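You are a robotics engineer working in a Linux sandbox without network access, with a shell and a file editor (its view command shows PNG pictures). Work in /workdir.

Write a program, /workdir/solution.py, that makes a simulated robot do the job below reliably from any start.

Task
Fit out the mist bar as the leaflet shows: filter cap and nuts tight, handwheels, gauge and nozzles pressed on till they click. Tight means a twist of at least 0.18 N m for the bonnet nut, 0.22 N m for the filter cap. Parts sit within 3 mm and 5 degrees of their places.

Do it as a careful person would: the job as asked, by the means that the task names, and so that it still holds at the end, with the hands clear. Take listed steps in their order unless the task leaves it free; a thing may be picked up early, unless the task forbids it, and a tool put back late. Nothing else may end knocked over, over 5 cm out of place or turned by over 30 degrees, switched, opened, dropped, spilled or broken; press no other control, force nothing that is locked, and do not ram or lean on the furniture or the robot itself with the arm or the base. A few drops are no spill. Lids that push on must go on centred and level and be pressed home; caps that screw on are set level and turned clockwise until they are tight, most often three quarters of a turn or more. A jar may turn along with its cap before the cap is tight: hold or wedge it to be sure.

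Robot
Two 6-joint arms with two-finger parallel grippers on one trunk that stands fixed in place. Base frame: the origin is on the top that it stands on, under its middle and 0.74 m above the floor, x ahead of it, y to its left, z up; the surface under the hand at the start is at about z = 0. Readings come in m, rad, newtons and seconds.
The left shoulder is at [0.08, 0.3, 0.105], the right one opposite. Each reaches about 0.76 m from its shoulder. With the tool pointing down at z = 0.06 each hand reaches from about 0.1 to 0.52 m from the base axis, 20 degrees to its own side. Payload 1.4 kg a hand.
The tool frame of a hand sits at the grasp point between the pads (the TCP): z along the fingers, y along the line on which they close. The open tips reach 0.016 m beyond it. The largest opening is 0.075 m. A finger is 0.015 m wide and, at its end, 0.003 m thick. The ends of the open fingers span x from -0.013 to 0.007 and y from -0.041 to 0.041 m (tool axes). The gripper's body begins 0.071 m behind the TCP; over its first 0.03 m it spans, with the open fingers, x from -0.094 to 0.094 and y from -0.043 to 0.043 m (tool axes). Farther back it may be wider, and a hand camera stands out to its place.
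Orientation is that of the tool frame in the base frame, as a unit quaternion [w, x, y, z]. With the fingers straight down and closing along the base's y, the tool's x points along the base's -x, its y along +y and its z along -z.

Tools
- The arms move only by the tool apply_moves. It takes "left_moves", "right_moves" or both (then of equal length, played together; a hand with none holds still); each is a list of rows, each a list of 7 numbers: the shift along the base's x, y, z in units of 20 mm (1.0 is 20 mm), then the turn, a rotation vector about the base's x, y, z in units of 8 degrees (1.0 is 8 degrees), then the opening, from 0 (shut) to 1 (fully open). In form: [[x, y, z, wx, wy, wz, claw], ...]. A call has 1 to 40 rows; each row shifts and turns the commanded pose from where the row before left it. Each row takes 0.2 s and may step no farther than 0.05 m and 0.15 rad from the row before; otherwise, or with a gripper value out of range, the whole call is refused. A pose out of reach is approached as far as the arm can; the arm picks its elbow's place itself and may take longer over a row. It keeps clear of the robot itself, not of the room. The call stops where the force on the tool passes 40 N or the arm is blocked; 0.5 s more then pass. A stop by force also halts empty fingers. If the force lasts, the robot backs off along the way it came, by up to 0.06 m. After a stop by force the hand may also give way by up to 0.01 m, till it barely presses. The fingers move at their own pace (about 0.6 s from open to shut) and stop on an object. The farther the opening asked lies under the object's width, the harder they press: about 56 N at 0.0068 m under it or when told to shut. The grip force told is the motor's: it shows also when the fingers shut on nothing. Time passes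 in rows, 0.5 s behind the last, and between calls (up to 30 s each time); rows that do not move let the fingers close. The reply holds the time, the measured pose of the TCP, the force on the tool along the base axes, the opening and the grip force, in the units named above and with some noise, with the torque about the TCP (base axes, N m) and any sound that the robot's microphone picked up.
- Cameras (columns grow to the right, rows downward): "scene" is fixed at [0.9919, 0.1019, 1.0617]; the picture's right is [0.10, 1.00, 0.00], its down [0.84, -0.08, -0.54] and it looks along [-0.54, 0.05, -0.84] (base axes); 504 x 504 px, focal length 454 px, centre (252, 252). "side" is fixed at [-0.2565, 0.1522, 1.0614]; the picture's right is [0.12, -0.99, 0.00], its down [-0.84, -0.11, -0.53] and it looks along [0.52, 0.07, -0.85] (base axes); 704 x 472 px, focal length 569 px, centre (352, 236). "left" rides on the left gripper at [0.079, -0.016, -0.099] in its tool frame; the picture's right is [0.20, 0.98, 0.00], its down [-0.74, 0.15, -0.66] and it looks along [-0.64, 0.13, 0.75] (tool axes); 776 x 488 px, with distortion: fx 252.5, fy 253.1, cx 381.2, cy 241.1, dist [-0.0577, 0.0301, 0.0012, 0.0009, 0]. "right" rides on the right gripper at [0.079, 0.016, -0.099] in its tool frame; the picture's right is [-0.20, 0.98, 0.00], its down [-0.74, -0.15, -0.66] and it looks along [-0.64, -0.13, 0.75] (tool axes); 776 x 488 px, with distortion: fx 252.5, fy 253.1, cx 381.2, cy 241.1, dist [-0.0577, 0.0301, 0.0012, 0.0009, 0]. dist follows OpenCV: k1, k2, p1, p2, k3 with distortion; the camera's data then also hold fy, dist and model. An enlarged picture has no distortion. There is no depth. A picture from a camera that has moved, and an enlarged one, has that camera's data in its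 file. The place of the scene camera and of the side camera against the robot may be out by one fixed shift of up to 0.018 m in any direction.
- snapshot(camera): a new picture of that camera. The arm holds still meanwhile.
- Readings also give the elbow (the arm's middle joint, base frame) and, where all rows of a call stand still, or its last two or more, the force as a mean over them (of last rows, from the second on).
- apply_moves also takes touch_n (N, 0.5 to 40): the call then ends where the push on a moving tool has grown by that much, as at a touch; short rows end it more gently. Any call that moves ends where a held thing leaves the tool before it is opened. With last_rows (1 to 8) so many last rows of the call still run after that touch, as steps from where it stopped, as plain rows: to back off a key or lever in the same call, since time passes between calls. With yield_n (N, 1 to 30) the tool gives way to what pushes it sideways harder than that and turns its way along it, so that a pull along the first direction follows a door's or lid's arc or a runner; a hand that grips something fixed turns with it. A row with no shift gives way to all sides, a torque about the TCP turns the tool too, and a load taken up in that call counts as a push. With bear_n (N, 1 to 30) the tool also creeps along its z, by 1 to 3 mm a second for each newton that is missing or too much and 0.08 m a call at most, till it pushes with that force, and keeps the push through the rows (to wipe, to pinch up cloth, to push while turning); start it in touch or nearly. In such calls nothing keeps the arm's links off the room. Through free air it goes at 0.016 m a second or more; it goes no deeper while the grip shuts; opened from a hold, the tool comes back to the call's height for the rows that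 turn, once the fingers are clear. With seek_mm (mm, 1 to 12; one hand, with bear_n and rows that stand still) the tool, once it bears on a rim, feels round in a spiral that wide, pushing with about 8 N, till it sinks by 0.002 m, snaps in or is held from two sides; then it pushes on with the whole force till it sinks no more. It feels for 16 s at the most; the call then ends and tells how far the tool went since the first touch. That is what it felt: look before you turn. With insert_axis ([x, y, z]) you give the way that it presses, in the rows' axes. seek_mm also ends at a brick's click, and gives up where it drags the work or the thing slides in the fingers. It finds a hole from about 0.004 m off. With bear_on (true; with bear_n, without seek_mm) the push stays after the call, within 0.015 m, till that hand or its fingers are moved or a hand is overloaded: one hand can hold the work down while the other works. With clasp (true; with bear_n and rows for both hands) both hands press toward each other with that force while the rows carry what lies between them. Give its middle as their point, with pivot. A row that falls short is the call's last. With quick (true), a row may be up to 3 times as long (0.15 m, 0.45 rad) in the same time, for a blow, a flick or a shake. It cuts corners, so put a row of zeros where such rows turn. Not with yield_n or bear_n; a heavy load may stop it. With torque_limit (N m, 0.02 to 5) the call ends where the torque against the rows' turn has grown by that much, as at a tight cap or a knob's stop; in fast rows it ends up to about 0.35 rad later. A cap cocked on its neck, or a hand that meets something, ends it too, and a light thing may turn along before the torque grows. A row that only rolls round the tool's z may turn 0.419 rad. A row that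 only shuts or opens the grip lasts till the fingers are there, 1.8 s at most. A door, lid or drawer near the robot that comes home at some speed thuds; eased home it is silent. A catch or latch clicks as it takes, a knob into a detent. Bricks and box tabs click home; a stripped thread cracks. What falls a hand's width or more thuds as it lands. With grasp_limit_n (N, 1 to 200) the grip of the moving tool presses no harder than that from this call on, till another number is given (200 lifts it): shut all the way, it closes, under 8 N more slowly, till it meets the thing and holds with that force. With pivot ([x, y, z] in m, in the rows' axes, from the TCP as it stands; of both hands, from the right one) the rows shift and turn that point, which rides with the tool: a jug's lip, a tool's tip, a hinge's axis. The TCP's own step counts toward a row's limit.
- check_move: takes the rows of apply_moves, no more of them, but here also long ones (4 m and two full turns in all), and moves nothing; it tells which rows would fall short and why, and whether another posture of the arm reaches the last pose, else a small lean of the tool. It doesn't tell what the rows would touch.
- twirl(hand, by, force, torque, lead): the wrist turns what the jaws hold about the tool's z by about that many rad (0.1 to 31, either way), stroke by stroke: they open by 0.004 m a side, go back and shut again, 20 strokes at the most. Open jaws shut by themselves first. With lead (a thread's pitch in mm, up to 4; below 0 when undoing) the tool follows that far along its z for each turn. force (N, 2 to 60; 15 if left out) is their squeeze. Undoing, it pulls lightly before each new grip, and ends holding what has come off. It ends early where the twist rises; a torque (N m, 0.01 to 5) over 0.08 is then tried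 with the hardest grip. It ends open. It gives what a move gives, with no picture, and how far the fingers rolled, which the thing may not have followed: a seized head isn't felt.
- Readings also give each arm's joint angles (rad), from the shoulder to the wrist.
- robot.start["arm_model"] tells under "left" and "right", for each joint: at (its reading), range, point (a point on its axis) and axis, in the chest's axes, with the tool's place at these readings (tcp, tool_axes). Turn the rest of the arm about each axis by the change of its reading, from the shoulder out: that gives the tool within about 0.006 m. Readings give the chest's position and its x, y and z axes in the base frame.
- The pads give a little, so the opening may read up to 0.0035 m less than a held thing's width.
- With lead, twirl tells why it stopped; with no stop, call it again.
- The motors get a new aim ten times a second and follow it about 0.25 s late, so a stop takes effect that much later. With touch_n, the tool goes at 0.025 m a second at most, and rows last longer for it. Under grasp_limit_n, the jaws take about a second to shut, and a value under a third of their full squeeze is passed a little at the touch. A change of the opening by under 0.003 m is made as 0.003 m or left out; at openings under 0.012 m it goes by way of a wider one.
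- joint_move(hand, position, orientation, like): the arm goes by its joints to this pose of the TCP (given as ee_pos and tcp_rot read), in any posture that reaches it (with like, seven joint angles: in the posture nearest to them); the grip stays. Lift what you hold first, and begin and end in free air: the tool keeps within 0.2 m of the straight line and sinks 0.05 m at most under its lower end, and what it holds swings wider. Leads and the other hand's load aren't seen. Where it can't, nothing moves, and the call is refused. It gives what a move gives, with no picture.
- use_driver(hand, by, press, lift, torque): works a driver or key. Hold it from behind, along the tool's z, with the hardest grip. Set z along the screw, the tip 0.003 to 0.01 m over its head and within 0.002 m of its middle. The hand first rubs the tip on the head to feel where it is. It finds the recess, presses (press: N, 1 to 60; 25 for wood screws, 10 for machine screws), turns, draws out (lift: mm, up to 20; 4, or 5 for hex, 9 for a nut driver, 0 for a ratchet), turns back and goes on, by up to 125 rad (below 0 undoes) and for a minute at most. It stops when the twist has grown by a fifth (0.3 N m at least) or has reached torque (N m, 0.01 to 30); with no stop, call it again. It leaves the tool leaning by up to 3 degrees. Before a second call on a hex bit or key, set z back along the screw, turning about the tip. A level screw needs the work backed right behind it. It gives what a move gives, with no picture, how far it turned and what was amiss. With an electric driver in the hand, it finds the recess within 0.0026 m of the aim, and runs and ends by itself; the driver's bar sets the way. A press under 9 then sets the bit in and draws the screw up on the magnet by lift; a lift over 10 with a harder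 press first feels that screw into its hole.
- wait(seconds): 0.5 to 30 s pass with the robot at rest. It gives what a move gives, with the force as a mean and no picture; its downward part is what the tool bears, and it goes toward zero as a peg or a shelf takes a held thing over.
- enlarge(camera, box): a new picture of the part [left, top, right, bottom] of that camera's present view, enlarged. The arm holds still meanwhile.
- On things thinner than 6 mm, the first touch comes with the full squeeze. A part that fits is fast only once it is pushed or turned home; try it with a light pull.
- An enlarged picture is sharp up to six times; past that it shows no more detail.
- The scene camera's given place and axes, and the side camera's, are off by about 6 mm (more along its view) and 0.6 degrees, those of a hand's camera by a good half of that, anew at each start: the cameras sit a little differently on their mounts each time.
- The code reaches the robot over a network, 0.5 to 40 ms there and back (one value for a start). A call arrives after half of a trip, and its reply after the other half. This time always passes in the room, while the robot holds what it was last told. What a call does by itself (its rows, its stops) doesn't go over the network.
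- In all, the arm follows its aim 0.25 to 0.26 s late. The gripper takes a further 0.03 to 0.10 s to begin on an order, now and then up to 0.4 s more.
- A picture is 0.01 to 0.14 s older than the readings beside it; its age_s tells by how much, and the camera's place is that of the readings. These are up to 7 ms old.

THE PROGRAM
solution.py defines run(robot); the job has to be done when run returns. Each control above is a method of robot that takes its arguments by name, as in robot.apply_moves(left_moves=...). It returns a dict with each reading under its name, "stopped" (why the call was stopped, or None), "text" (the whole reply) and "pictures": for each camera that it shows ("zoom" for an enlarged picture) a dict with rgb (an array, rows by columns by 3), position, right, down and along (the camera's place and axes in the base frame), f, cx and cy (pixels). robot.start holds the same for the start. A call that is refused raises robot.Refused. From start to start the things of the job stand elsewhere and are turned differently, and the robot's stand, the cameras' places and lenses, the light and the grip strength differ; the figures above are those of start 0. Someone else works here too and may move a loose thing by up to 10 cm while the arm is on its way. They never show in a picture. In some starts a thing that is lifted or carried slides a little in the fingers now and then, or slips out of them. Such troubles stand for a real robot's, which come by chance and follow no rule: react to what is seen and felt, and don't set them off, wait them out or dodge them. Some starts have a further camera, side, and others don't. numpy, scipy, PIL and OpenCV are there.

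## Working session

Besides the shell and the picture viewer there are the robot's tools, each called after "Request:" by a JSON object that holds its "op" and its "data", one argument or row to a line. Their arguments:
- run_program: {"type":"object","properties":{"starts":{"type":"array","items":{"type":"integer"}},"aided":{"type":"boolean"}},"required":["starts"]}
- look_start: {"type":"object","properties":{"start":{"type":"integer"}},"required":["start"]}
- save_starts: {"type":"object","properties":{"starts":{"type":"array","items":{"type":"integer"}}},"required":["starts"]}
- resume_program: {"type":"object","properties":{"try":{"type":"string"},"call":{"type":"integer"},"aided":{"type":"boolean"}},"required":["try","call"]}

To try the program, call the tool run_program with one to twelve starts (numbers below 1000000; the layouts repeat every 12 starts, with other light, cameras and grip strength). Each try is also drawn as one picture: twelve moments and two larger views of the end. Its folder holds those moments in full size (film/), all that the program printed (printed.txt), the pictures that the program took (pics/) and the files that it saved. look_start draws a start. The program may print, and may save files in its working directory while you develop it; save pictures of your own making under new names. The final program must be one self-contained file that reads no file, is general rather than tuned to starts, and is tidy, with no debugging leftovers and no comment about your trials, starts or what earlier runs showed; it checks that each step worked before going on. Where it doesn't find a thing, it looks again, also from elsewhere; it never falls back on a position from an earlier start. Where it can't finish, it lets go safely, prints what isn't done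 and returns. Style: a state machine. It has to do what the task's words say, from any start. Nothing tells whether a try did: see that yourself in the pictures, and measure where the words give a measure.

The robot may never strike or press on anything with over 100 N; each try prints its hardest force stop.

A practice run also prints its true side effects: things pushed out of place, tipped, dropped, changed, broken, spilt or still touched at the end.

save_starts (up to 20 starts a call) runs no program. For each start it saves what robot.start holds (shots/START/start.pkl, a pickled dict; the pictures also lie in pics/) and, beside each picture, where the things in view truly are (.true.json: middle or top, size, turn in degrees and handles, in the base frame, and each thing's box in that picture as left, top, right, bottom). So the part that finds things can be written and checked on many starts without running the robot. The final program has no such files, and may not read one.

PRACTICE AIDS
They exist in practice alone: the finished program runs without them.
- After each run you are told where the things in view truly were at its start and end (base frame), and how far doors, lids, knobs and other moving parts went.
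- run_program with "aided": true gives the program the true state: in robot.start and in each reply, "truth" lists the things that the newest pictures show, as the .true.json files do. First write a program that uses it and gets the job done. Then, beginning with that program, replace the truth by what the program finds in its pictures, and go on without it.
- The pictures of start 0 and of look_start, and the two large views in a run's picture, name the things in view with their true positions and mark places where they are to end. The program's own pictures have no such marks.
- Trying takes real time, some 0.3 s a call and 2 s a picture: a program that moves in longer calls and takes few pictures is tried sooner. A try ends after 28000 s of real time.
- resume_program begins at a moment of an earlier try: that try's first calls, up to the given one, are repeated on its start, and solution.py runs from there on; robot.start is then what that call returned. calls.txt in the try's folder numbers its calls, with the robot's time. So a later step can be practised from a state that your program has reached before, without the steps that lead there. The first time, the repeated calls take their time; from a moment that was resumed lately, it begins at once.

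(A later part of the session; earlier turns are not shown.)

```bash
cd /workdir && ls && wc -l src/*.py && grep -n "#D" src/*.py | wc -l
```

```text
build.py
dev
mont.py
pics
runs
shots
solution.py
src
start0
v
    95 src/a_geom.py
   162 src/b_solids.py
   114 src/c_models.py
   272 src/d_view.py
    85 src/e_kin.py
    98 src/f_room.py
   331 src/g_arm.py
   447 src/h_find.py
   114 src/i_plan.py
   388 src/j_grasp.py
   118 src/k_survey.py
   666 src/l_job.py
  2890 total
61
```

```bash
cd /workdir && cat src/l_job.py
```

```text
# ---------------------------------------------------------------- the job

SQUEEZE = {SCREEN: 25, RING: 25}
FIRMEST = {"lay": 12, "screw": 4, "press": 32}
PITCH, STROKE, FREE_TURN, TIGHT = 2 * MM, 30 * DEG, 990 * DEG, 0.38


class Job:
    """The state machine. Each state does one thing, checks it, and returns the state to go on with."""

    def __init__(self, robot):
        self.robot, self.scene = robot, Scene(robot)
        self.survey, self.chance = Survey(self.scene), np.random.default_rng(2)
        self.todo, self.undone, self.tries = [list(step) for step in STEPS], [], collections.Counter()
        self.move, self.seat, self.tool, self.unchecked = None, None, None, []
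        self.slip, self.placed, self.felt = np.eye(4), False, False
        self.level, self.turned, self.ahead, self.sweep, self.twists = 0.0, 0.0, 0.0, 0.0, []

    def run(self):
        state = self.look_round
        while state:
            try:
                state = state()
            except self.robot.Refused:
                state = self.choose if self.may("refusal", 4) else self.finish if state != self.finish else None

    def may(self, what, most, within=None):
        """Counts a try at something for the present seat, or within one move, and tells whether it is still allowed."""
        self.tries[within or self.seat, what] += 1
        return self.tries[within or self.seat, what] <= most

    # ------------------------------------------------------------ what to do next

    def look_round(self):
        if not (self.survey.find_bar() and self.survey.calibrate()):
            return self.look_round if self.may("survey", 1) else self.finish
        for count in range(12):
            if count >= 4 and self.survey.complete():
                break
            self.survey.look_further()
        note('known', count, [(k.name, len(self.scene.all_of(k))) for k in FIXTURES + PARTS if len(self.scene.all_of(k)) != k.count])  #D
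        self.scene.floor, self.unchecked = 0, [thing for thing in self.scene.loose if thing.kind in PARTS]
        return self.choose

    def choose(self):
        scene = self.scene
        if any(arm.held for arm in scene.arms):
            return self.set_aside
        if self.unchecked:
            return self.rescue
        self.todo = [step for step in self.todo if step]
        if not self.todo:
            return self.finish
        self.seat = max(self.todo[0], key=lambda seat: min(norm((scene.bar @ seat.pose)[:3, 3] - shoulder(side)) for side in SIDES))
        self.move = (plan_levelling(scene, self.seat) or plan_move(scene, self.seat, self.chance)
                     or plan_clearing(scene, self.seat.kind, self.chance))
        if self.move is None:
            note('no move for', self.seat.kind.name, [t.middle * 1e3 for t in scene.all_of(self.seat.kind)])  #D
            return self.search
        m = self.move  #D
        note('MOVE', m.thing.kind.name, m.thing.middle * 1e3, m.arm.side, 'tilt', m.pick.grasps.tilt[m.grasp] / DEG, 'h', m.pick.grasps.pinch[m.grasp] * 1e3, 'skew', m.pick.skew / DEG, 'cost', m.cost, 'seat' if m.seat else 'table', (m.seat or m.put).pose[:3, 3] * 1e3)  #D
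        return self.approach if self.may("move", 12) else self.give_up

    def rescue(self):
        """Before anything is fitted, moves a part away from where it would later be hemmed in."""
        thing = self.unchecked[-1]
        self.move = plan_rescue(self.scene, thing, self.chance) if thing in self.scene.loose and self.may("rescue", 6, thing) else None
        if self.move:
            m = self.move  #D
            note('MOVE', m.thing.kind.name, m.thing.middle * 1e3, m.arm.side, 'tilt', m.pick.grasps.tilt[m.grasp] / DEG, 'skew', m.pick.skew / DEG, 'cost', m.cost, 'RESCUE', m.put.pose[:3, 3] * 1e3)  #D
            return self.approach
        self.unchecked.pop()
        return self.choose

    def search(self):
        """Looks for a part that is missing, or more closely at those for which there is no grasp."""
        scene, kind = self.scene, self.seat.kind
        if not self.may("search", 16):
            return self.give_up
        count, known = self.tries[self.seat, "search"], scene.all_of(kind)
        if kind is RING and kind in scene.astray and not known and self.may("look at neck", 2):
            scene.loose.append(Thing(RING, shifted(scene.bar @ NECK.pose, 0.016 * UP)))
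            return self.choose
        if count > 3:
            scene.astray.add(kind)
        if count % 6 == 0:
            scene.unseen = np.maximum(scene.unseen, 0.6)
        self.survey.look_further(np.array([known[count // 2 % len(known)].middle]) if known and count % 2 else None)
        return self.choose

    def give_up(self):
        """Leaves out the present seat, and what would have to go on top of it."""
        left = [seat for step in self.todo for seat in step if norm(seat.pose[:2, 3] - self.seat.pose[:2, 3]) < MM]
        note('GIVE UP', [seat.kind.name for seat in left])  #D
        self.undone += left
        self.todo = [[seat for seat in step if seat not in left] for step in self.todo]
        return self.choose

    def finish(self):
        if self.move and self.move.arm.held:
            self.leave()
        for arm in self.scene.arms:
            self.park(arm)
        left = self.undone + [seat for step in self.todo for seat in step]
        print("Not done: " + ", ".join(seat.kind.name for seat in left) if left else "All parts are fitted.")

    def park(self, arm):
        return np.abs(arm.joints - PARKED).max() < 0.15 or Room(self.scene, arm).travel(PARKED)

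    def hover(self, arm, tool, then=None):
        """Takes the tool to a pose by a free way, if it may then go straight on to another."""
        joints, inside = arm.solve(tool)
        onward = [] if then is None else [(arm.line_to(then, tool), SLOW)]
        return inside > 0 and Room(self.scene, arm).travel(joints, onward, rest=3)

    # ------------------------------------------------------------ picking up

    def approach(self):
        move = self.move
        arm, self.tool = move.arm, move.pick.tool(move.grasp)
        self.park(self.scene.other(arm))
        arm.anchor()
        if Room(self.scene, arm).clear(arm.joints[None], hand_balls(arm.side, move.pick.opening))[0][0] > 4 * MM or self.park(arm):
            arm.grip(move.pick.opening)
        if self.hover(arm, arm.raised(self.tool, RISE), self.tool):
            return self.aim_across if move.pick is move.put else self.aim
        note('NO WAY')  #D
        arm.failures.append((self.tool, 8))
        self.tries[self.seat, "move"] -= 0.75
        return self.choose

    def aim(self):
        """Measures the part and its neighbours from above it, and checks that the grasp is still a good one."""
        scene, move = self.scene, self.move
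        arm, thing, planned = move.arm, move.thing, move.pick.tool(move.grasp)
        for count in range(4):
            view = scene.look(arm, thing.middle, 0.075)
            scene.see_bar(view)
            found = scene.find_again(view, thing)
            shot(view, 'pick', [thing])  #D
            if not found:
                arm.failures.append((planned, 2))
                return self.look_back
            if count == 0:
                scene.notice(view, sure=thing)
            wanted = levelled(thing.pose) @ inverse(move.pick.pose) @ planned
            note('seen', (wanted - planned)[:3, 3] * 1e3, 'slip', (view.slip @ wanted - wanted)[:3, 3] * 1e3, 'arm off', step_between(arm.raised(view.slip @ wanted, RISE), arm.pose) * 1e3)  #D
            if norm(step_between(planned, wanted) * [1, 1, 1, 0.2, 0.2, 0.2]) > 0.03 or not move.pick.allows(scene, thing, wanted, move.grasp):
                return self.choose
            self.slip, wanted = view.slip, view.slip @ wanted
            self.tool, off = arm.unswung(wanted, (0, 0, 0.009)), norm((arm.raised(wanted, RISE) - arm.pose)[:2, 3])
            if off < 6 * MM and (self.tool is not wanted or count == 3):
                if Room(scene, arm).permits((arm.line_to(self.tool), SLOW)):
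                    return self.reach_ring if thing.kind is RING else self.reach
                break
            if not (self.hover(arm, arm.raised(wanted, RISE)) if off > 0.01 else arm.go(arm.raised(wanted, RISE), rest=3)):
                break
        arm.failures.append((planned, 8))
        return self.choose

    def look_back(self):
        """Looks round for a part that isn't where it was."""
        scene, arm, thing = self.scene, self.move.arm, self.move.thing
        note('NOT THERE')  #D
        thing.blur, thing.sightings, thing.absences = 0.01, 0, thing.absences + 1
        scene.notice(scene.look(arm))
        if thing in scene.loose and thing.absences > 2:
            scene.loose.remove(thing)
        scene.miss(thing.middle)
        self.survey.look_further(np.array([thing.middle]))
        return self.choose

    def reach(self):
        """Brings the open fingers down round the part, the last bit by feel. A hand that is rolled over a lying part
        comes to stand on its lower finger, and gets further down as the fingers narrow."""
        move = self.move
        arm, lying, width = move.arm, move.thing.lying, move.pick.grasps.width[move.grasp]
        goal = carry(self.tool, TIP) - (4 if move.pick.grasps.endwise else 1.5 * lying) * MM * UP
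        if arm.solve(self.tool)[0][2] < STRETCHED and not lying:
            there = arm.creep(TIP, goal)
        else:
            above, near = arm.raised(self.tool, 0.8 * RISE), arm.raised(self.tool, arm.doubt_in_height(self.tool))
            arm.follow((arm.line_to(above), 0.012), (arm.line_to(near, above), 0.008))
            note('near', (carry(arm.pose, TIP) - goal) * 1e3, 'for', (near - self.tool)[2, 3] * 1e3)  #D
            high = np.inf
            for _ in range(4):
                if high < 0.01 and lying and abs(self.tool[2, 1]) > 0.15:
                    arm.grip(max((arm.opening + width) / 2, width + 6 * MM))
                arm.nudge(TIP, goal, 1.2 * MM)
                arm.dip(TIP, carry(arm.pose, TIP)[2] - goal[2])
                high = carry(arm.pose, TIP)[2] - goal[2]
                note('stage', (carry(arm.pose, TIP) - goal) * 1e3, arm.gap * 1e3, arm.read * 1e3)  #D
                if high < 3.5 * MM:
                    break
            there = high < 8 * MM
        note('down', (carry(arm.pose, TIP) - goal) * 1e3, step_between(self.tool, arm.pose)[3:] / DEG)  #D
        return self.grasp if there else self.missed

    def reach_ring(self):
        """Brings one fingertip down inside the ring and one outside it, till they stand on what it lies on."""
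        scene, move = self.scene, self.move
        arm, ring = move.arm, move.thing
        for aside in np.array([0.6, -0.4, 1.6]) * MM:
            arm.go(arm.raised(self.tool, 0.019 if move.pick.skew else 0.0095), 0.01, rest=3)
            before, view = carry(self.slip, ring.middle), scene.look(arm, ring.middle, 0.045, slip=self.slip)
            scene.find_again(view, ring)
            self.slip, middle = view.slip, carry(view.slip, ring.middle)
            self.tool = shifted(self.tool, middle - before)
            out = unit((carry(self.tool, CORNER) - middle) * [1, 1, 0])
            ground = carry(self.tool, CORNER) + aside * out
            arm.nudge(CORNER, ground + 4.5 * MM * UP, 0.4 * MM)
            arm.dip(CORNER, carry(arm.pose, CORNER)[2] - ground[2] + 3 * MM)
            note('ring tip', (carry(arm.pose, CORNER) - ground) @ np.c_[out, np.cross(UP, out), UP] * 1e3, 'moved', (middle - before) * 1e3)  #D
            if carry(arm.pose, CORNER)[2] < ground[2] + 3.3 * MM:
                return self.grasp
        return self.missed

    def grasp(self):
        """Shuts the fingers, lifts the part and checks that it has come along."""
        scene, move = self.scene, self.move
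        arm, thing, grasps, tool = move.arm, move.thing, move.pick.grasps, move.arm.pose
        arm.grip(0, grasp_limit_n=30 if grasps.endwise else SQUEEZE.get(thing.kind, 55))
        width = grasps.width[move.grasp]
        note('gap', arm.gap * 1e3, 'width', width * 1e3, 'force', arm.reply[arm.side + '_grasp_force'], step_between(tool, arm.pose) * 1e3)  #D
        if not -min(4 * MM, 0.4 * width) < arm.gap + 1.2 * MM - width < min(4 * MM, 0.4 * width) + 0.025 * abs(move.pick.skew):
            return self.missed
        planned, pinch = grasps.in_tool[move.grasp], grasps.pinch[move.grasp] * UP
        seen = planned if move.pick.skew else inverse(tool) @ self.slip @ levelled(thing.pose)
        place = carry(seen, pinch) * [1, 0, 1] + carry(planned, pinch) * [0, 1, 0]
        swing = turn_onto(unit(planned[:3, 2] * [1, 0, 1]), unit(seen[:3, 2] * [1, 0, 1]))
        thing.in_tool = frame(swing @ planned[:3, :3], place) @ frame(None, -pinch)
        thing.planned, thing.width, arm.held = planned, min(arm.gap, width), thing
        scene.loose.remove(thing)
        arm.go(arm.raised(arm.pose, RISE), 0.012, free=False)
        if self.sight() or self.holds():
            return self.bring
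        arm.held = None
        scene.loose.append(thing)
        return self.missed

    def holds(self):
        arm = self.move.arm
        return arm.gap > min(0.6 * arm.held.width, 6 * MM)

    def missed(self):
        move = self.move
        note('MISSED')  #D
        move.arm.failures.append((self.tool, 3))
        move.arm.grip(move.pick.opening)
        move.arm.go(move.arm.raised(move.arm.pose, max((self.tool - move.arm.pose)[2, 3] + RISE, 0)), 0.012, free=False)
        found = self.scene.find_again(self.scene.look(move.arm, move.thing.middle, 0.075, slip=self.slip), move.thing)
        if not found:
            self.scene.astray.add(move.thing.kind)
        return self.choose if found else self.look_back

    def lost(self):
        """Looks for a part that has left the fingers."""
        scene, arm, thing = self.scene, self.move.arm, self.move.thing
        note('LOST', arm.gap * 1e3)  #D
        places = np.array([thing.middle, arm.pose[:3, 3]]) * [1, 1, 0]
        arm.held = None
        arm.follow(free=False, rest=0)
        scene.astray.add(thing.kind)
        for place in np.linspace(*places, 4):
            scene.miss(place, 0.16)
        self.survey.look_further(places[1:])
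        self.survey.look_further()
        return self.choose

    # ------------------------------------------------------------ carrying

    def goal(self):
        """The pose in which the held part is to end, as the arm's own readings have it."""
        move = self.move
        return shifted(self.slip @ self.scene.bar @ move.seat.pose, move.parallax) if move.seat else move.put.pose

    def foot(self):
        """Where the held part's foot is against its goal, and how its axis leans."""
        part = inverse(self.goal()) @ self.move.arm.pose @ self.move.thing.in_tool
        return np.r_[part[:3, 3], part[:2, 2]]

    def tool_for(self, height, like=None):
        """The pose of the tool, near another, that holds the part in line over its goal with its foot so much higher."""
< truncated lines 286-390 >
...hing.blur, thing.level = 3 * MM, thing.middle[2]
        scene.loose.append(thing)
        self.let_go()
        if scene.find_again(scene.look(arm, thing.middle, 0.075), thing):
            return self.choose
        scene.astray.add(thing.kind)
        return self.look_back

    def let_go(self):
        arm = self.move.arm
        arm.follow(free=False, rest=0)
        arm.grip(max(self.move.put.opening, 0.011))
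        arm.held = None
        arm.go(shifted(arm.pose, self.move.put.rise * UP), 0.012, free=False)

    # ------------------------------------------------------------ fitting

    def align(self):
        """Brings the part's foot over the mouth of its seat."""
        move = self.move
        arm, seat, mouth = move.arm, move.seat, move.seat.entry - move.seat.home
        for _ in range(6):
            seen = self.sight(seat)
            if not self.holds():
                return self.lost
            if self.slid():
                return self.rethink
            if not seen and not self.may("part unseen", 2, move):
                return self.baulk
            foot = self.foot()
            off, lean, height = norm(foot[:2]), norm(foot[3:]), foot[2] - mouth
            if seen and off < 3.5 * MM and lean < 2 * DEG and 2 * MM < height < 9 * MM:
                break
            level = mouth + 5 * MM if off < 3.5 * MM or seat.over == seat.entry else max(foot[2], mouth + 5 * MM)
            arm.go(arm.unswung(self.tool_for(level), move.thing.in_tool[:3, 3]), 0.008, rest=3)
        else:
            if not self.may("out of line", 1, move) or off > 6 * MM:
                return self.baulk
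        if not self.placed and self.may("seat unseen", 4):
            return self.baulk
        return self.lay_ring if seat.kind is RING else self.enter

    def enter(self):
        """Aims the foot finely and lowers it into the mouth."""
        move = self.move
        arm, seat, foot = move.arm, move.seat, move.thing.in_tool[:3, 3]
        mouth, misses = seat.entry - seat.home, self.tries[move, "miss"]
        aside = 1.5 * MM * (misses > 1) * rot_z(2.4 * misses)[0]
        arm.nudge(foot, carry(self.goal(), (mouth - MM) * UP + aside), 0.5 * MM)
        note('nudged', self.foot() * 1e3)  #D
        arm.dip(foot, self.foot()[2] - mouth + 5.5 * MM)
        note('dipped', self.foot() * 1e3, 'depth', (mouth - self.foot()[2]) * 1e3)  #D
        if self.foot()[2] > mouth - 2.6 * MM:
            arm.go(shifted(arm.pose, -2.5 * MM * UP), 0.004, free=False, push=pushing(carry(arm.pose, foot), 4))
            note('pushed', self.foot() * 1e3, 'depth', (mouth - self.foot()[2]) * 1e3)  #D
        return self.push_home if self.foot()[2] < mouth - 2.6 * MM and norm(self.foot()[:2]) < 5 * MM else self.back_off

    def back_off(self):
        """Lifts a part that has missed the mouth. As its foot stood on the rim, what it seemed to be higher or lower
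        than that tells by how much the camera misjudges its distance."""
        move = self.move
        arm, seat, mouth = move.arm, move.seat, move.seat.entry - move.seat.home
        if self.sight(seat) and abs(self.foot()[2] - mouth) < 4.5 * MM:
            line = unit(carry(arm.pose, move.thing.in_tool[:3, 3]) - (arm.pose @ arm.camera_in_tool())[:3, 3])
            move.parallax += line * (self.foot()[2] - mouth + 0.5 * MM) / min(line[2], -0.6)
            note('parallax', move.parallax * 1e3, self.foot() * 1e3)  #D
        arm.go(shifted(arm.pose, (mouth + 7 * MM - self.foot()[2]) * UP), 0.006, free=False)
        return self.align if self.may("miss", 4, move) else self.baulk

    def lay_ring(self):
        """Hooks the ring's far side over the neck, draws it up against that and lets it slide down."""
        move = self.move
        arm, seat = move.arm, move.seat
        mouth, centre = seat.entry - seat.home, move.thing.in_tool[:3, 3]
        far = unit((carry(arm.pose, centre) - carry(arm.pose, CORNER)) * [1, 1, 0])
        level = self.tool_for(mouth + 9 * MM)
        pivot = carry(level, CORNER)
        arm.go(frame(rot_vec(np.cross(UP, far) * 7 * DEG), pivot + far * MM) @ shifted(level, -pivot), 0.008, rest=3)
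        arm.nudge(centre, carry(self.goal(), mouth * UP) + far * MM, 0.4 * MM)
        note('ring over', self.foot() * 1e3, 'far', far @ self.goal()[:3, :3], truth_of(self))  #D
        arm.dip(CORNER, carry(arm.pose, CORNER)[2] - self.goal()[2, 3] - mouth + MM)
        note('ring down', self.foot() * 1e3, 'tip', (carry(arm.pose, CORNER)[2] - self.goal()[2, 3] - mouth) * 1e3)  #D
        arm.nudge(centre, carry(self.goal(), self.foot()[2] * UP) - 1.5 * MM * far, 0.4 * MM)
        self.let_go()
        return self.inspect_ring

    def see_ring(self):
        """Measures the ring on the neck. Tells whether it is there, and whether it is down."""
        scene, ring = self.scene, self.move.thing
        view = scene.look(self.move.arm, carry(self.goal(), [(0, 0, 0.03), (0, 0, -0.01)]), 0.036, slip=self.slip)
        if scene.see_seat(view, NECK):
            self.slip = view.slip
        seen = scene.see_on_neck(view, ring)
        part = inverse(scene.bar @ NECK.pose) @ ring.pose
        note('INSPECT', ring.kind.name, 'seen', seen, part[:3, 3] * 1e3, part[:2, 2] / DEG, truth_of(self))  #D
        return seen, seen and norm(part[:2, 3]) < 4 * MM and part[2, 3] < 4.5 * MM and norm(part[:2, 2]) < 7 * DEG

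    def inspect_ring(self):
        """Looks whether the ring has slid down the neck."""
        scene, ring = self.scene, self.move.thing
        ring.pose, ring.blur = shifted(scene.bar @ NECK.pose, 0.012 * UP), MM
        scene.loose.append(ring)
        seen, down = self.see_ring()
        if down or not seen:
            scene.loose.remove(ring)
        return self.accept if down else self.choose if seen else self.lost

    def aim_across(self):
        """Measures a ring that has stayed on the rim, and brings the open fingers down on either side of it."""
        scene, move = self.scene, self.move
        arm, ring, planned = move.arm, move.thing, move.thing.pose
        view = scene.look(arm)
        scene.see_bar(view)
        self.slip = view.slip
        seen, down = self.see_ring()
        if down or not seen:
            scene.loose.remove(ring)
            return self.accept if down else self.search
        self.tool = self.slip @ shifted(self.tool, ring.middle - carry(planned, RING.middle))
        if abs((ring.pose - planned)[:3, 2] @ self.tool[:3, 1]) > 8 * DEG or ring.sightings == 0:
            ring.sightings += 1
            return self.choose
        arm.go(self.tool, 0.008, rest=3)
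        arm.nudge(TIP, carry(self.tool, TIP), 1.2 * MM)
        arm.dip(TIP, (carry(arm.pose, TIP) - carry(self.tool, TIP))[2])
        note('across', step_between(self.tool, arm.pose) * 1e3)  #D
        return self.level_ring

    def level_ring(self):
        """Grips the ring lightly, turns it level round the neck and lets it slide down."""
        arm, ring = self.move.arm, self.move.thing
        arm.grip(2 * RING.radius - 2 * MM, grasp_limit_n=SQUEEZE[RING])
        level = self.slip @ levelling(self.scene.bar, ring) @ inverse(self.slip) @ arm.pose
        note('gripped', arm.gap * 1e3, arm.reply[arm.side + '_grasp_force'], step_between(self.tool, arm.pose) * 1e3)  #D
        arm.go(level, 0.008, free=False)
        note('levelled', arm.gap * 1e3, arm.reply[arm.side + '_grasp_force'], step_between(level, arm.pose) * 1e3)  #D
        shot(self.scene.look(arm, ring.middle, 0.05, slip=self.slip), 'level', []); note(truth_of(self))  #D
        arm.dip(TIP, (carry(arm.pose, TIP) - carry(level, TIP))[2] + 5 * MM)
        self.scene.loose.remove(ring)
        self.let_go()
        return self.inspect_ring

    def push_home(self):
        """Takes the part down its seat, and pushes harder while it sticks."""
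        arm, seat, force, lowest = self.move.arm, self.move.seat, 0, np.inf
        self.slip = shifted(self.slip, self.goal()[:3, :2] @ self.foot()[:2])
        arm.heard = ""
        for _ in range(30):
            height = self.foot()[2]
            step = 3 * MM if force else np.clip(height - 2 * MM, 4 * MM, 0.012)
            played = arm.go(self.tool_for(height - step), 0.005, free=False, push=pushing(self.goal()[:3, 3], force))
            note('F', force, self.foot() * 1e3, arm.exerted()[:3], arm.heard)  #D
            force, lowest = force + 4 * (height - self.foot()[2] < 0.4 * step), min(lowest, self.foot()[2])
            astray = not played or self.foot()[2] < -0.01 or norm(self.foot()[:2]) > 7 * MM
            if "snap" in arm.heard or astray or force > FIRMEST[seat.fixing]:
                break
        leeway = (2 + self.tries[seat, "retake"] if seat.fixing == "lay" else 10) * MM
        self.felt = "snap" in arm.heard or seat.fixing != "press" and not astray and lowest < leeway
        if not self.felt:
            arm.follow(free=False)
            if self.sight(seat) and (norm(self.foot()[:2]) > 4 * MM or self.foot()[2] > (seat.entry - seat.home) / 2):
                return self.back_off
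        return self.start_thread if seat.fixing == "screw" else self.release

    def start_thread(self):
        """Finds how far the hand can turn about the seat's axis."""
        self.level, self.turned, self.twists = self.foot()[2], 0.0, []
        room, axis = Room(self.scene, self.move.arm), frame(None, self.goal()[:3, 3])
        tools = axis @ frames(turns(2, np.outer([-1, 1], SPINS[1:23])), np.zeros(3)) @ inverse(axis) @ self.tool_for(0)
        self.ahead, behind = SPINS[np.cumprod(tool_costs(room, tools, self.move.put.opening, self.level) < 9, 1).sum(1)]
        self.sweep = max(self.ahead + behind, 20 * DEG)
        note('thread', self.level * 1e3, 'ahead', self.ahead / DEG, 'sweep', self.sweep / DEG)  #D
        return self.screw

    def turn(self, angle, pace, **options):
        """Turns the tool clockwise about the seat's axis, at the height that the thread gives. Returns how far it went."""
        arm, axis, before = self.move.arm, frame(None, self.goal()[:3, 3]), self.move.arm.pose
        tool = self.tool_for(max(self.level - PITCH * self.turned / (2 * math.pi), 0))
        angles = np.linspace(0, -angle, 2 + int(abs(angle) / (2 * DEG)))
        arm.follow((solve_joints(arm.side, axis @ frames(turns(2, angles), np.zeros(3)) @ inverse(axis) @ tool)[0], pace), **options)
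        went = angle - wrap(angle + step_between(before, arm.pose)[5])
        self.ahead -= went
        return went

    def twist(self, angle):
        """Turns the gripped part, and returns by how much the twist then exceeds that of the free thread."""
        arm = self.move.arm
        went = self.turn(angle, 0.04, free=False, push=pushing(self.goal()[:3, 3], 3))
        self.turned += went
        self.twists.append(arm.wrench[5])
        note('twist', angle / DEG, 'went', went / DEG, 'sum', self.turned / DEG, self.foot() * 1e3, 'read', arm.wrench[5], arm.heard, truth_of(self))  #D
        return arm.wrench[5] - (np.median(self.twists[:-1]) if len(self.twists) > 3 else 0.05)

    def wind_back(self, angle):
        """Takes a new grip on the part, further back."""
        arm = self.move.arm
        arm.follow(free=False, rest=0)
        arm.grip(self.move.put.opening)
        self.turn(-min(angle, max(self.sweep - self.ahead, 0)), FAST)
        arm.grip(0, grasp_limit_n=55)

    def screw(self):
        """One short stroke, clockwise."""
        if self.ahead < 15 * DEG:
            self.wind_back(self.sweep)
        if not self.holds() or self.turned > 12 * math.pi or not self.may("stroke", 400):
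            self.felt = False
            return self.release
        return self.tighten if self.twist(min(self.ahead, STROKE / 2 if self.turned > FREE_TURN else STROKE)) > 0.2 else self.screw

    def tighten(self):
        """Turns on with a fresh grip, in small steps, till the part is surely tight."""
        self.wind_back(max(45 * DEG - self.ahead, 0))
        self.felt = self.holds() and any(self.twist(step * DEG) > TIGHT for step in (8, 9, 11, 14))
        return self.release if self.felt else self.screw

    def release(self):
        move = self.move
        move.thing.pose = shifted(self.scene.bar @ move.seat.pose, max(self.foot()[2], 0) * UP * (not self.felt))
        self.let_go()
        return self.inspect

    def see_let_go(self):
        """Measures the part that has been let go on its seat. Tells whether it is there, and its pose against its home."""
        scene, seat, thing = self.scene, self.move.seat, self.move.thing
        view = scene.look(self.move.arm, carry(self.goal(), [(0, 0, thing.kind.height), (0, 0, 0.02 - seat.home)]), 0.03, slip=self.slip)
        scene.loose.append(thing)
        if scene.see_seat(view, seat):
            self.slip = view.slip
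        scene.loose.remove(thing)
        seen = scene.see_fitted(view, thing)
        part = inverse(scene.bar @ seat.pose) @ thing.pose
        note('INSPECT', thing.kind.name, 'felt', self.felt, 'seen', seen, part[:3, 3] * 1e3, part[:2, 2] / DEG, truth_of(self))  #D
        return seen, part

    def inspect(self):
        """Looks whether the part sits at its home."""
        seat, (seen, part) = self.move.seat, self.see_let_go()
        in_line = norm(part[:2, 3]) < 4 * MM and norm(part[:2, 2]) < 9 * DEG
        self.felt |= seat.fixing == "lay" and seen and part[2, 3] < 1.5 * MM
        high = part[2, 3] > (8 if seat.kind is SCREEN else 3) * MM
        doubted = seen and (high or not in_line) and seat.fixing != "press" and self.may("doubt", 2)
        return self.accept if self.felt and not doubted else self.retake if in_line else self.loosen

    def accept(self):
        seat, thing = self.move.seat, self.move.thing
        note('FITTED', thing.kind.name)  #D
        thing.pose = seat.pose
        self.scene.fitted.append(thing)
        self.todo[0].remove(seat)
        return self.choose

    def retake(self):
        """Takes hold again of a part that stands on its seat but isn't home."""
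        move = self.move
        arm, thing = move.arm, move.thing
        if not self.may("retake", 4):
            self.scene.loose.append(thing)
            return self.give_up
        thing.in_tool = thing.planned
        arm.go(self.tool_for(max(thing.pose[2, 3] - move.seat.home, 0)), 0.008, rest=3)
        arm.grip(0, grasp_limit_n=SQUEEZE.get(thing.kind, 55))
        arm.held = thing
        return self.push_home if self.holds() else self.lost

    def loosen(self):
        """Counts a part that has missed its seat among the loose things again."""
        scene, thing = self.scene, self.move.thing
        note('LOOSEN')  #D
        thing.level = thing.middle[2]
        scene.loose.append(thing)
        scene.astray.add(thing.kind)
        return self.choose if scene.find_again(scene.look(self.move.arm, thing.middle, 0.075, slip=self.slip), thing) else self.look_back


def run(robot):
    Job(robot).run()
```

```bash
cd /workdir && sed -n 283,393p src/l_job.py
```

```text
    def tool_for(self, height, like=None):
        """The pose of the tool, near another, that holds the part in line over its goal with its foot so much higher."""
        goal, in_tool = shifted(self.goal(), height * UP), self.move.thing.in_tool
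        part = (self.move.arm.pose if like is None else like) @ in_tool
        return frame(turn_onto(part[:3, 2], goal[:3, 2]) @ part[:3, :3], goal[:3, 3]) @ inverse(in_tool)

    def sight(self, seat=None):
        """Measures the held part, and the post of a seat, in one picture. Tells whether the part is there."""
        scene, move = self.scene, self.move
        points = carry(move.arm.pose @ move.thing.in_tool, move.thing.kind.skin.points)
        if seat:
            points = np.r_[points, [carry(self.goal(), (min(seat.entry - 0.035, 0.03) - seat.home) * UP)]]
        view = scene.look(move.arm, points, 0.014, slip=self.slip)
        seen = self.holds() and scene.see_held(view, max(abs(move.pick.skew) / 2, (15 if move.thing.kind is RING else 2) * DEG))
        if seat and scene.see_seat(view, seat):
            self.slip, self.placed = view.slip, True
        note('sight', self.foot() * 1e3 if seat else '', truth_of(self))  #D
        return seen

    def slid(self):
        """Tells whether the part sits so differently in the fingers that the way to put it has to be chosen anew."""
        thing = self.move.thing
        return norm(carry(thing.in_tool, thing.kind.middle) - carry(thing.planned, thing.kind.middle)) > 4 * MM or (
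            angle_between(thing.in_tool[:3, 2], thing.planned[:3, 2]) > 6 * DEG)

    def bring(self):
        """Carries the part to above its goal."""
        scene, move = self.scene, self.move
        arm, seat = move.arm, move.seat
        if self.slid():
            return self.rethink
        self.slip, self.placed, move.parallax = np.eye(4), False, np.zeros(3)
        lift = (move.put.pose - self.goal())[2, 3] + move.put.rise - 3 * MM
        there = self.hover(arm, self.tool_for(lift, move.put.tool(move.grasp)))
        if not self.holds():
            return self.lost
        if not there:
            return self.baulk
        if not seat:
            return self.put_down
        view = scene.look(arm)
        scene.see_bar(view)
        self.slip = view.slip
        note('bar', 'slip', (self.goal() - scene.bar @ seat.pose)[:3, 3] * 1e3)  #D
        return self.align

    def baulk(self):
        """Counts it against the way in which the hand stands at the goal that the part couldn't be put there."""
        note('BAULK')  #D
        self.move.arm.failures.append((self.move.put.tool(self.move.grasp), 5))
        return self.rethink

    def rethink(self):
        """Chooses anew how the hand is to stand at the goal, for the part as it now sits in the fingers."""
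        move = self.move
        arm, seat, thing, room = move.arm, move.seat, move.thing, Room(self.scene, move.arm, slack=0.5)
        bearable = move.put.best[move.grasp] + (24 if thing.kind is RING else 8)
        if seat and norm(self.foot()[:2]) < 0.03 and self.foot()[2] < seat.over - seat.home + 8 * MM:
            arm.go(shifted(arm.pose, (seat.over - seat.home + 0.012 - self.foot()[2]) * UP), 0.01, free=False)
        move.put = seat_station(room, seat) if seat else Station(room, thing.kind, move.put.pose, 0.01)
        move.grasp, thing.planned = 0, thing.in_tool
        note('rethink: cost', move.put.best[0], bearable)  #D
        return self.bring if move.put.best[0] < bearable and self.may("rethink", 4, move) else self.set_aside

    def set_aside(self):
        """Chooses a place on the table for a held part that can't go to its goal."""
        scene, move = self.scene, self.move
        arm, thing = move.arm, move.thing
        note('SET ASIDE')  #D
        as_held = frame((arm.pose @ thing.in_tool)[:3, :3])
        as_held[2, 3] = MM - carry(as_held, thing.kind.skin.points)[:, 2].min()
        thing.pose = arm.pose @ thing.in_tool
        for rests in (thing.kind.rests, [as_held]) * self.may("set aside", 3, move):
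            stations = [Station(Room(scene, arm), thing.kind, pose, 0.01) for pose, _ in free_places(scene, thing, rests, self.chance, 30)]
            if any(np.isfinite(station.best[0]) for station in stations):
                move.put = min(stations, key=lambda station: station.best[0])
                move.seat, move.grasp, thing.planned = None, 0, thing.in_tool
                self.tries[move, "rethink"] = 2
                return self.bring
        return self.leave

    def leave(self):
        """Lowers a part for which there is no good place down to whatever is under it, and lets it go."""
        arm, thing = self.move.arm, self.move.thing
        note('LEAVE')  #D
        room, path = Room(self.scene, arm), arm.line_to(shifted(arm.pose, -arm.pose[2, 3] * UP))
        free = np.minimum(np.minimum(*room.clear(path, room.tool_balls())), arm.inside(path)) > 0
        arm.follow((np.r_[[arm.joints], path[np.cumprod(free) > 0]], SLOW), free=False)
        thing.pose, self.slip = arm.pose @ thing.in_tool, np.eye(4)
        on_neck = thing.kind is RING and self.move.seat and norm(self.foot()[:2]) < 0.02
        self.let_go()
        return self.inspect_ring if on_neck else self.loosen

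    def put_down(self):
        """Sets the part on the table."""
        scene, move = self.scene, self.move
        arm, thing = move.arm, move.thing
        self.sight()
        if not self.holds():
            return self.lost
        if self.slid():
            return self.rethink
        arm.go(self.tool_for(2 * MM + arm.doubt_in_height(self.tool_for(0))), 0.006, rest=3)
        arm.dip(thing.in_tool[:3, 3], (arm.pose @ thing.in_tool - self.goal())[2, 3] + 9 * MM)
        note('put down', (arm.pose @ thing.in_tool - self.goal())[:3, 3] * 1e3)  #D
        thing.pose = shifted(levelled(move.put.pose), (arm.pose @ thing.in_tool - self.goal())[:3, 3] * [1, 1, 0])
        thing.blur, thing.level = 3 * MM, thing.middle[2]
        scene.loose.append(thing)
        self.let_go()
        if scene.find_again(scene.look(arm, thing.middle, 0.075), thing):
```

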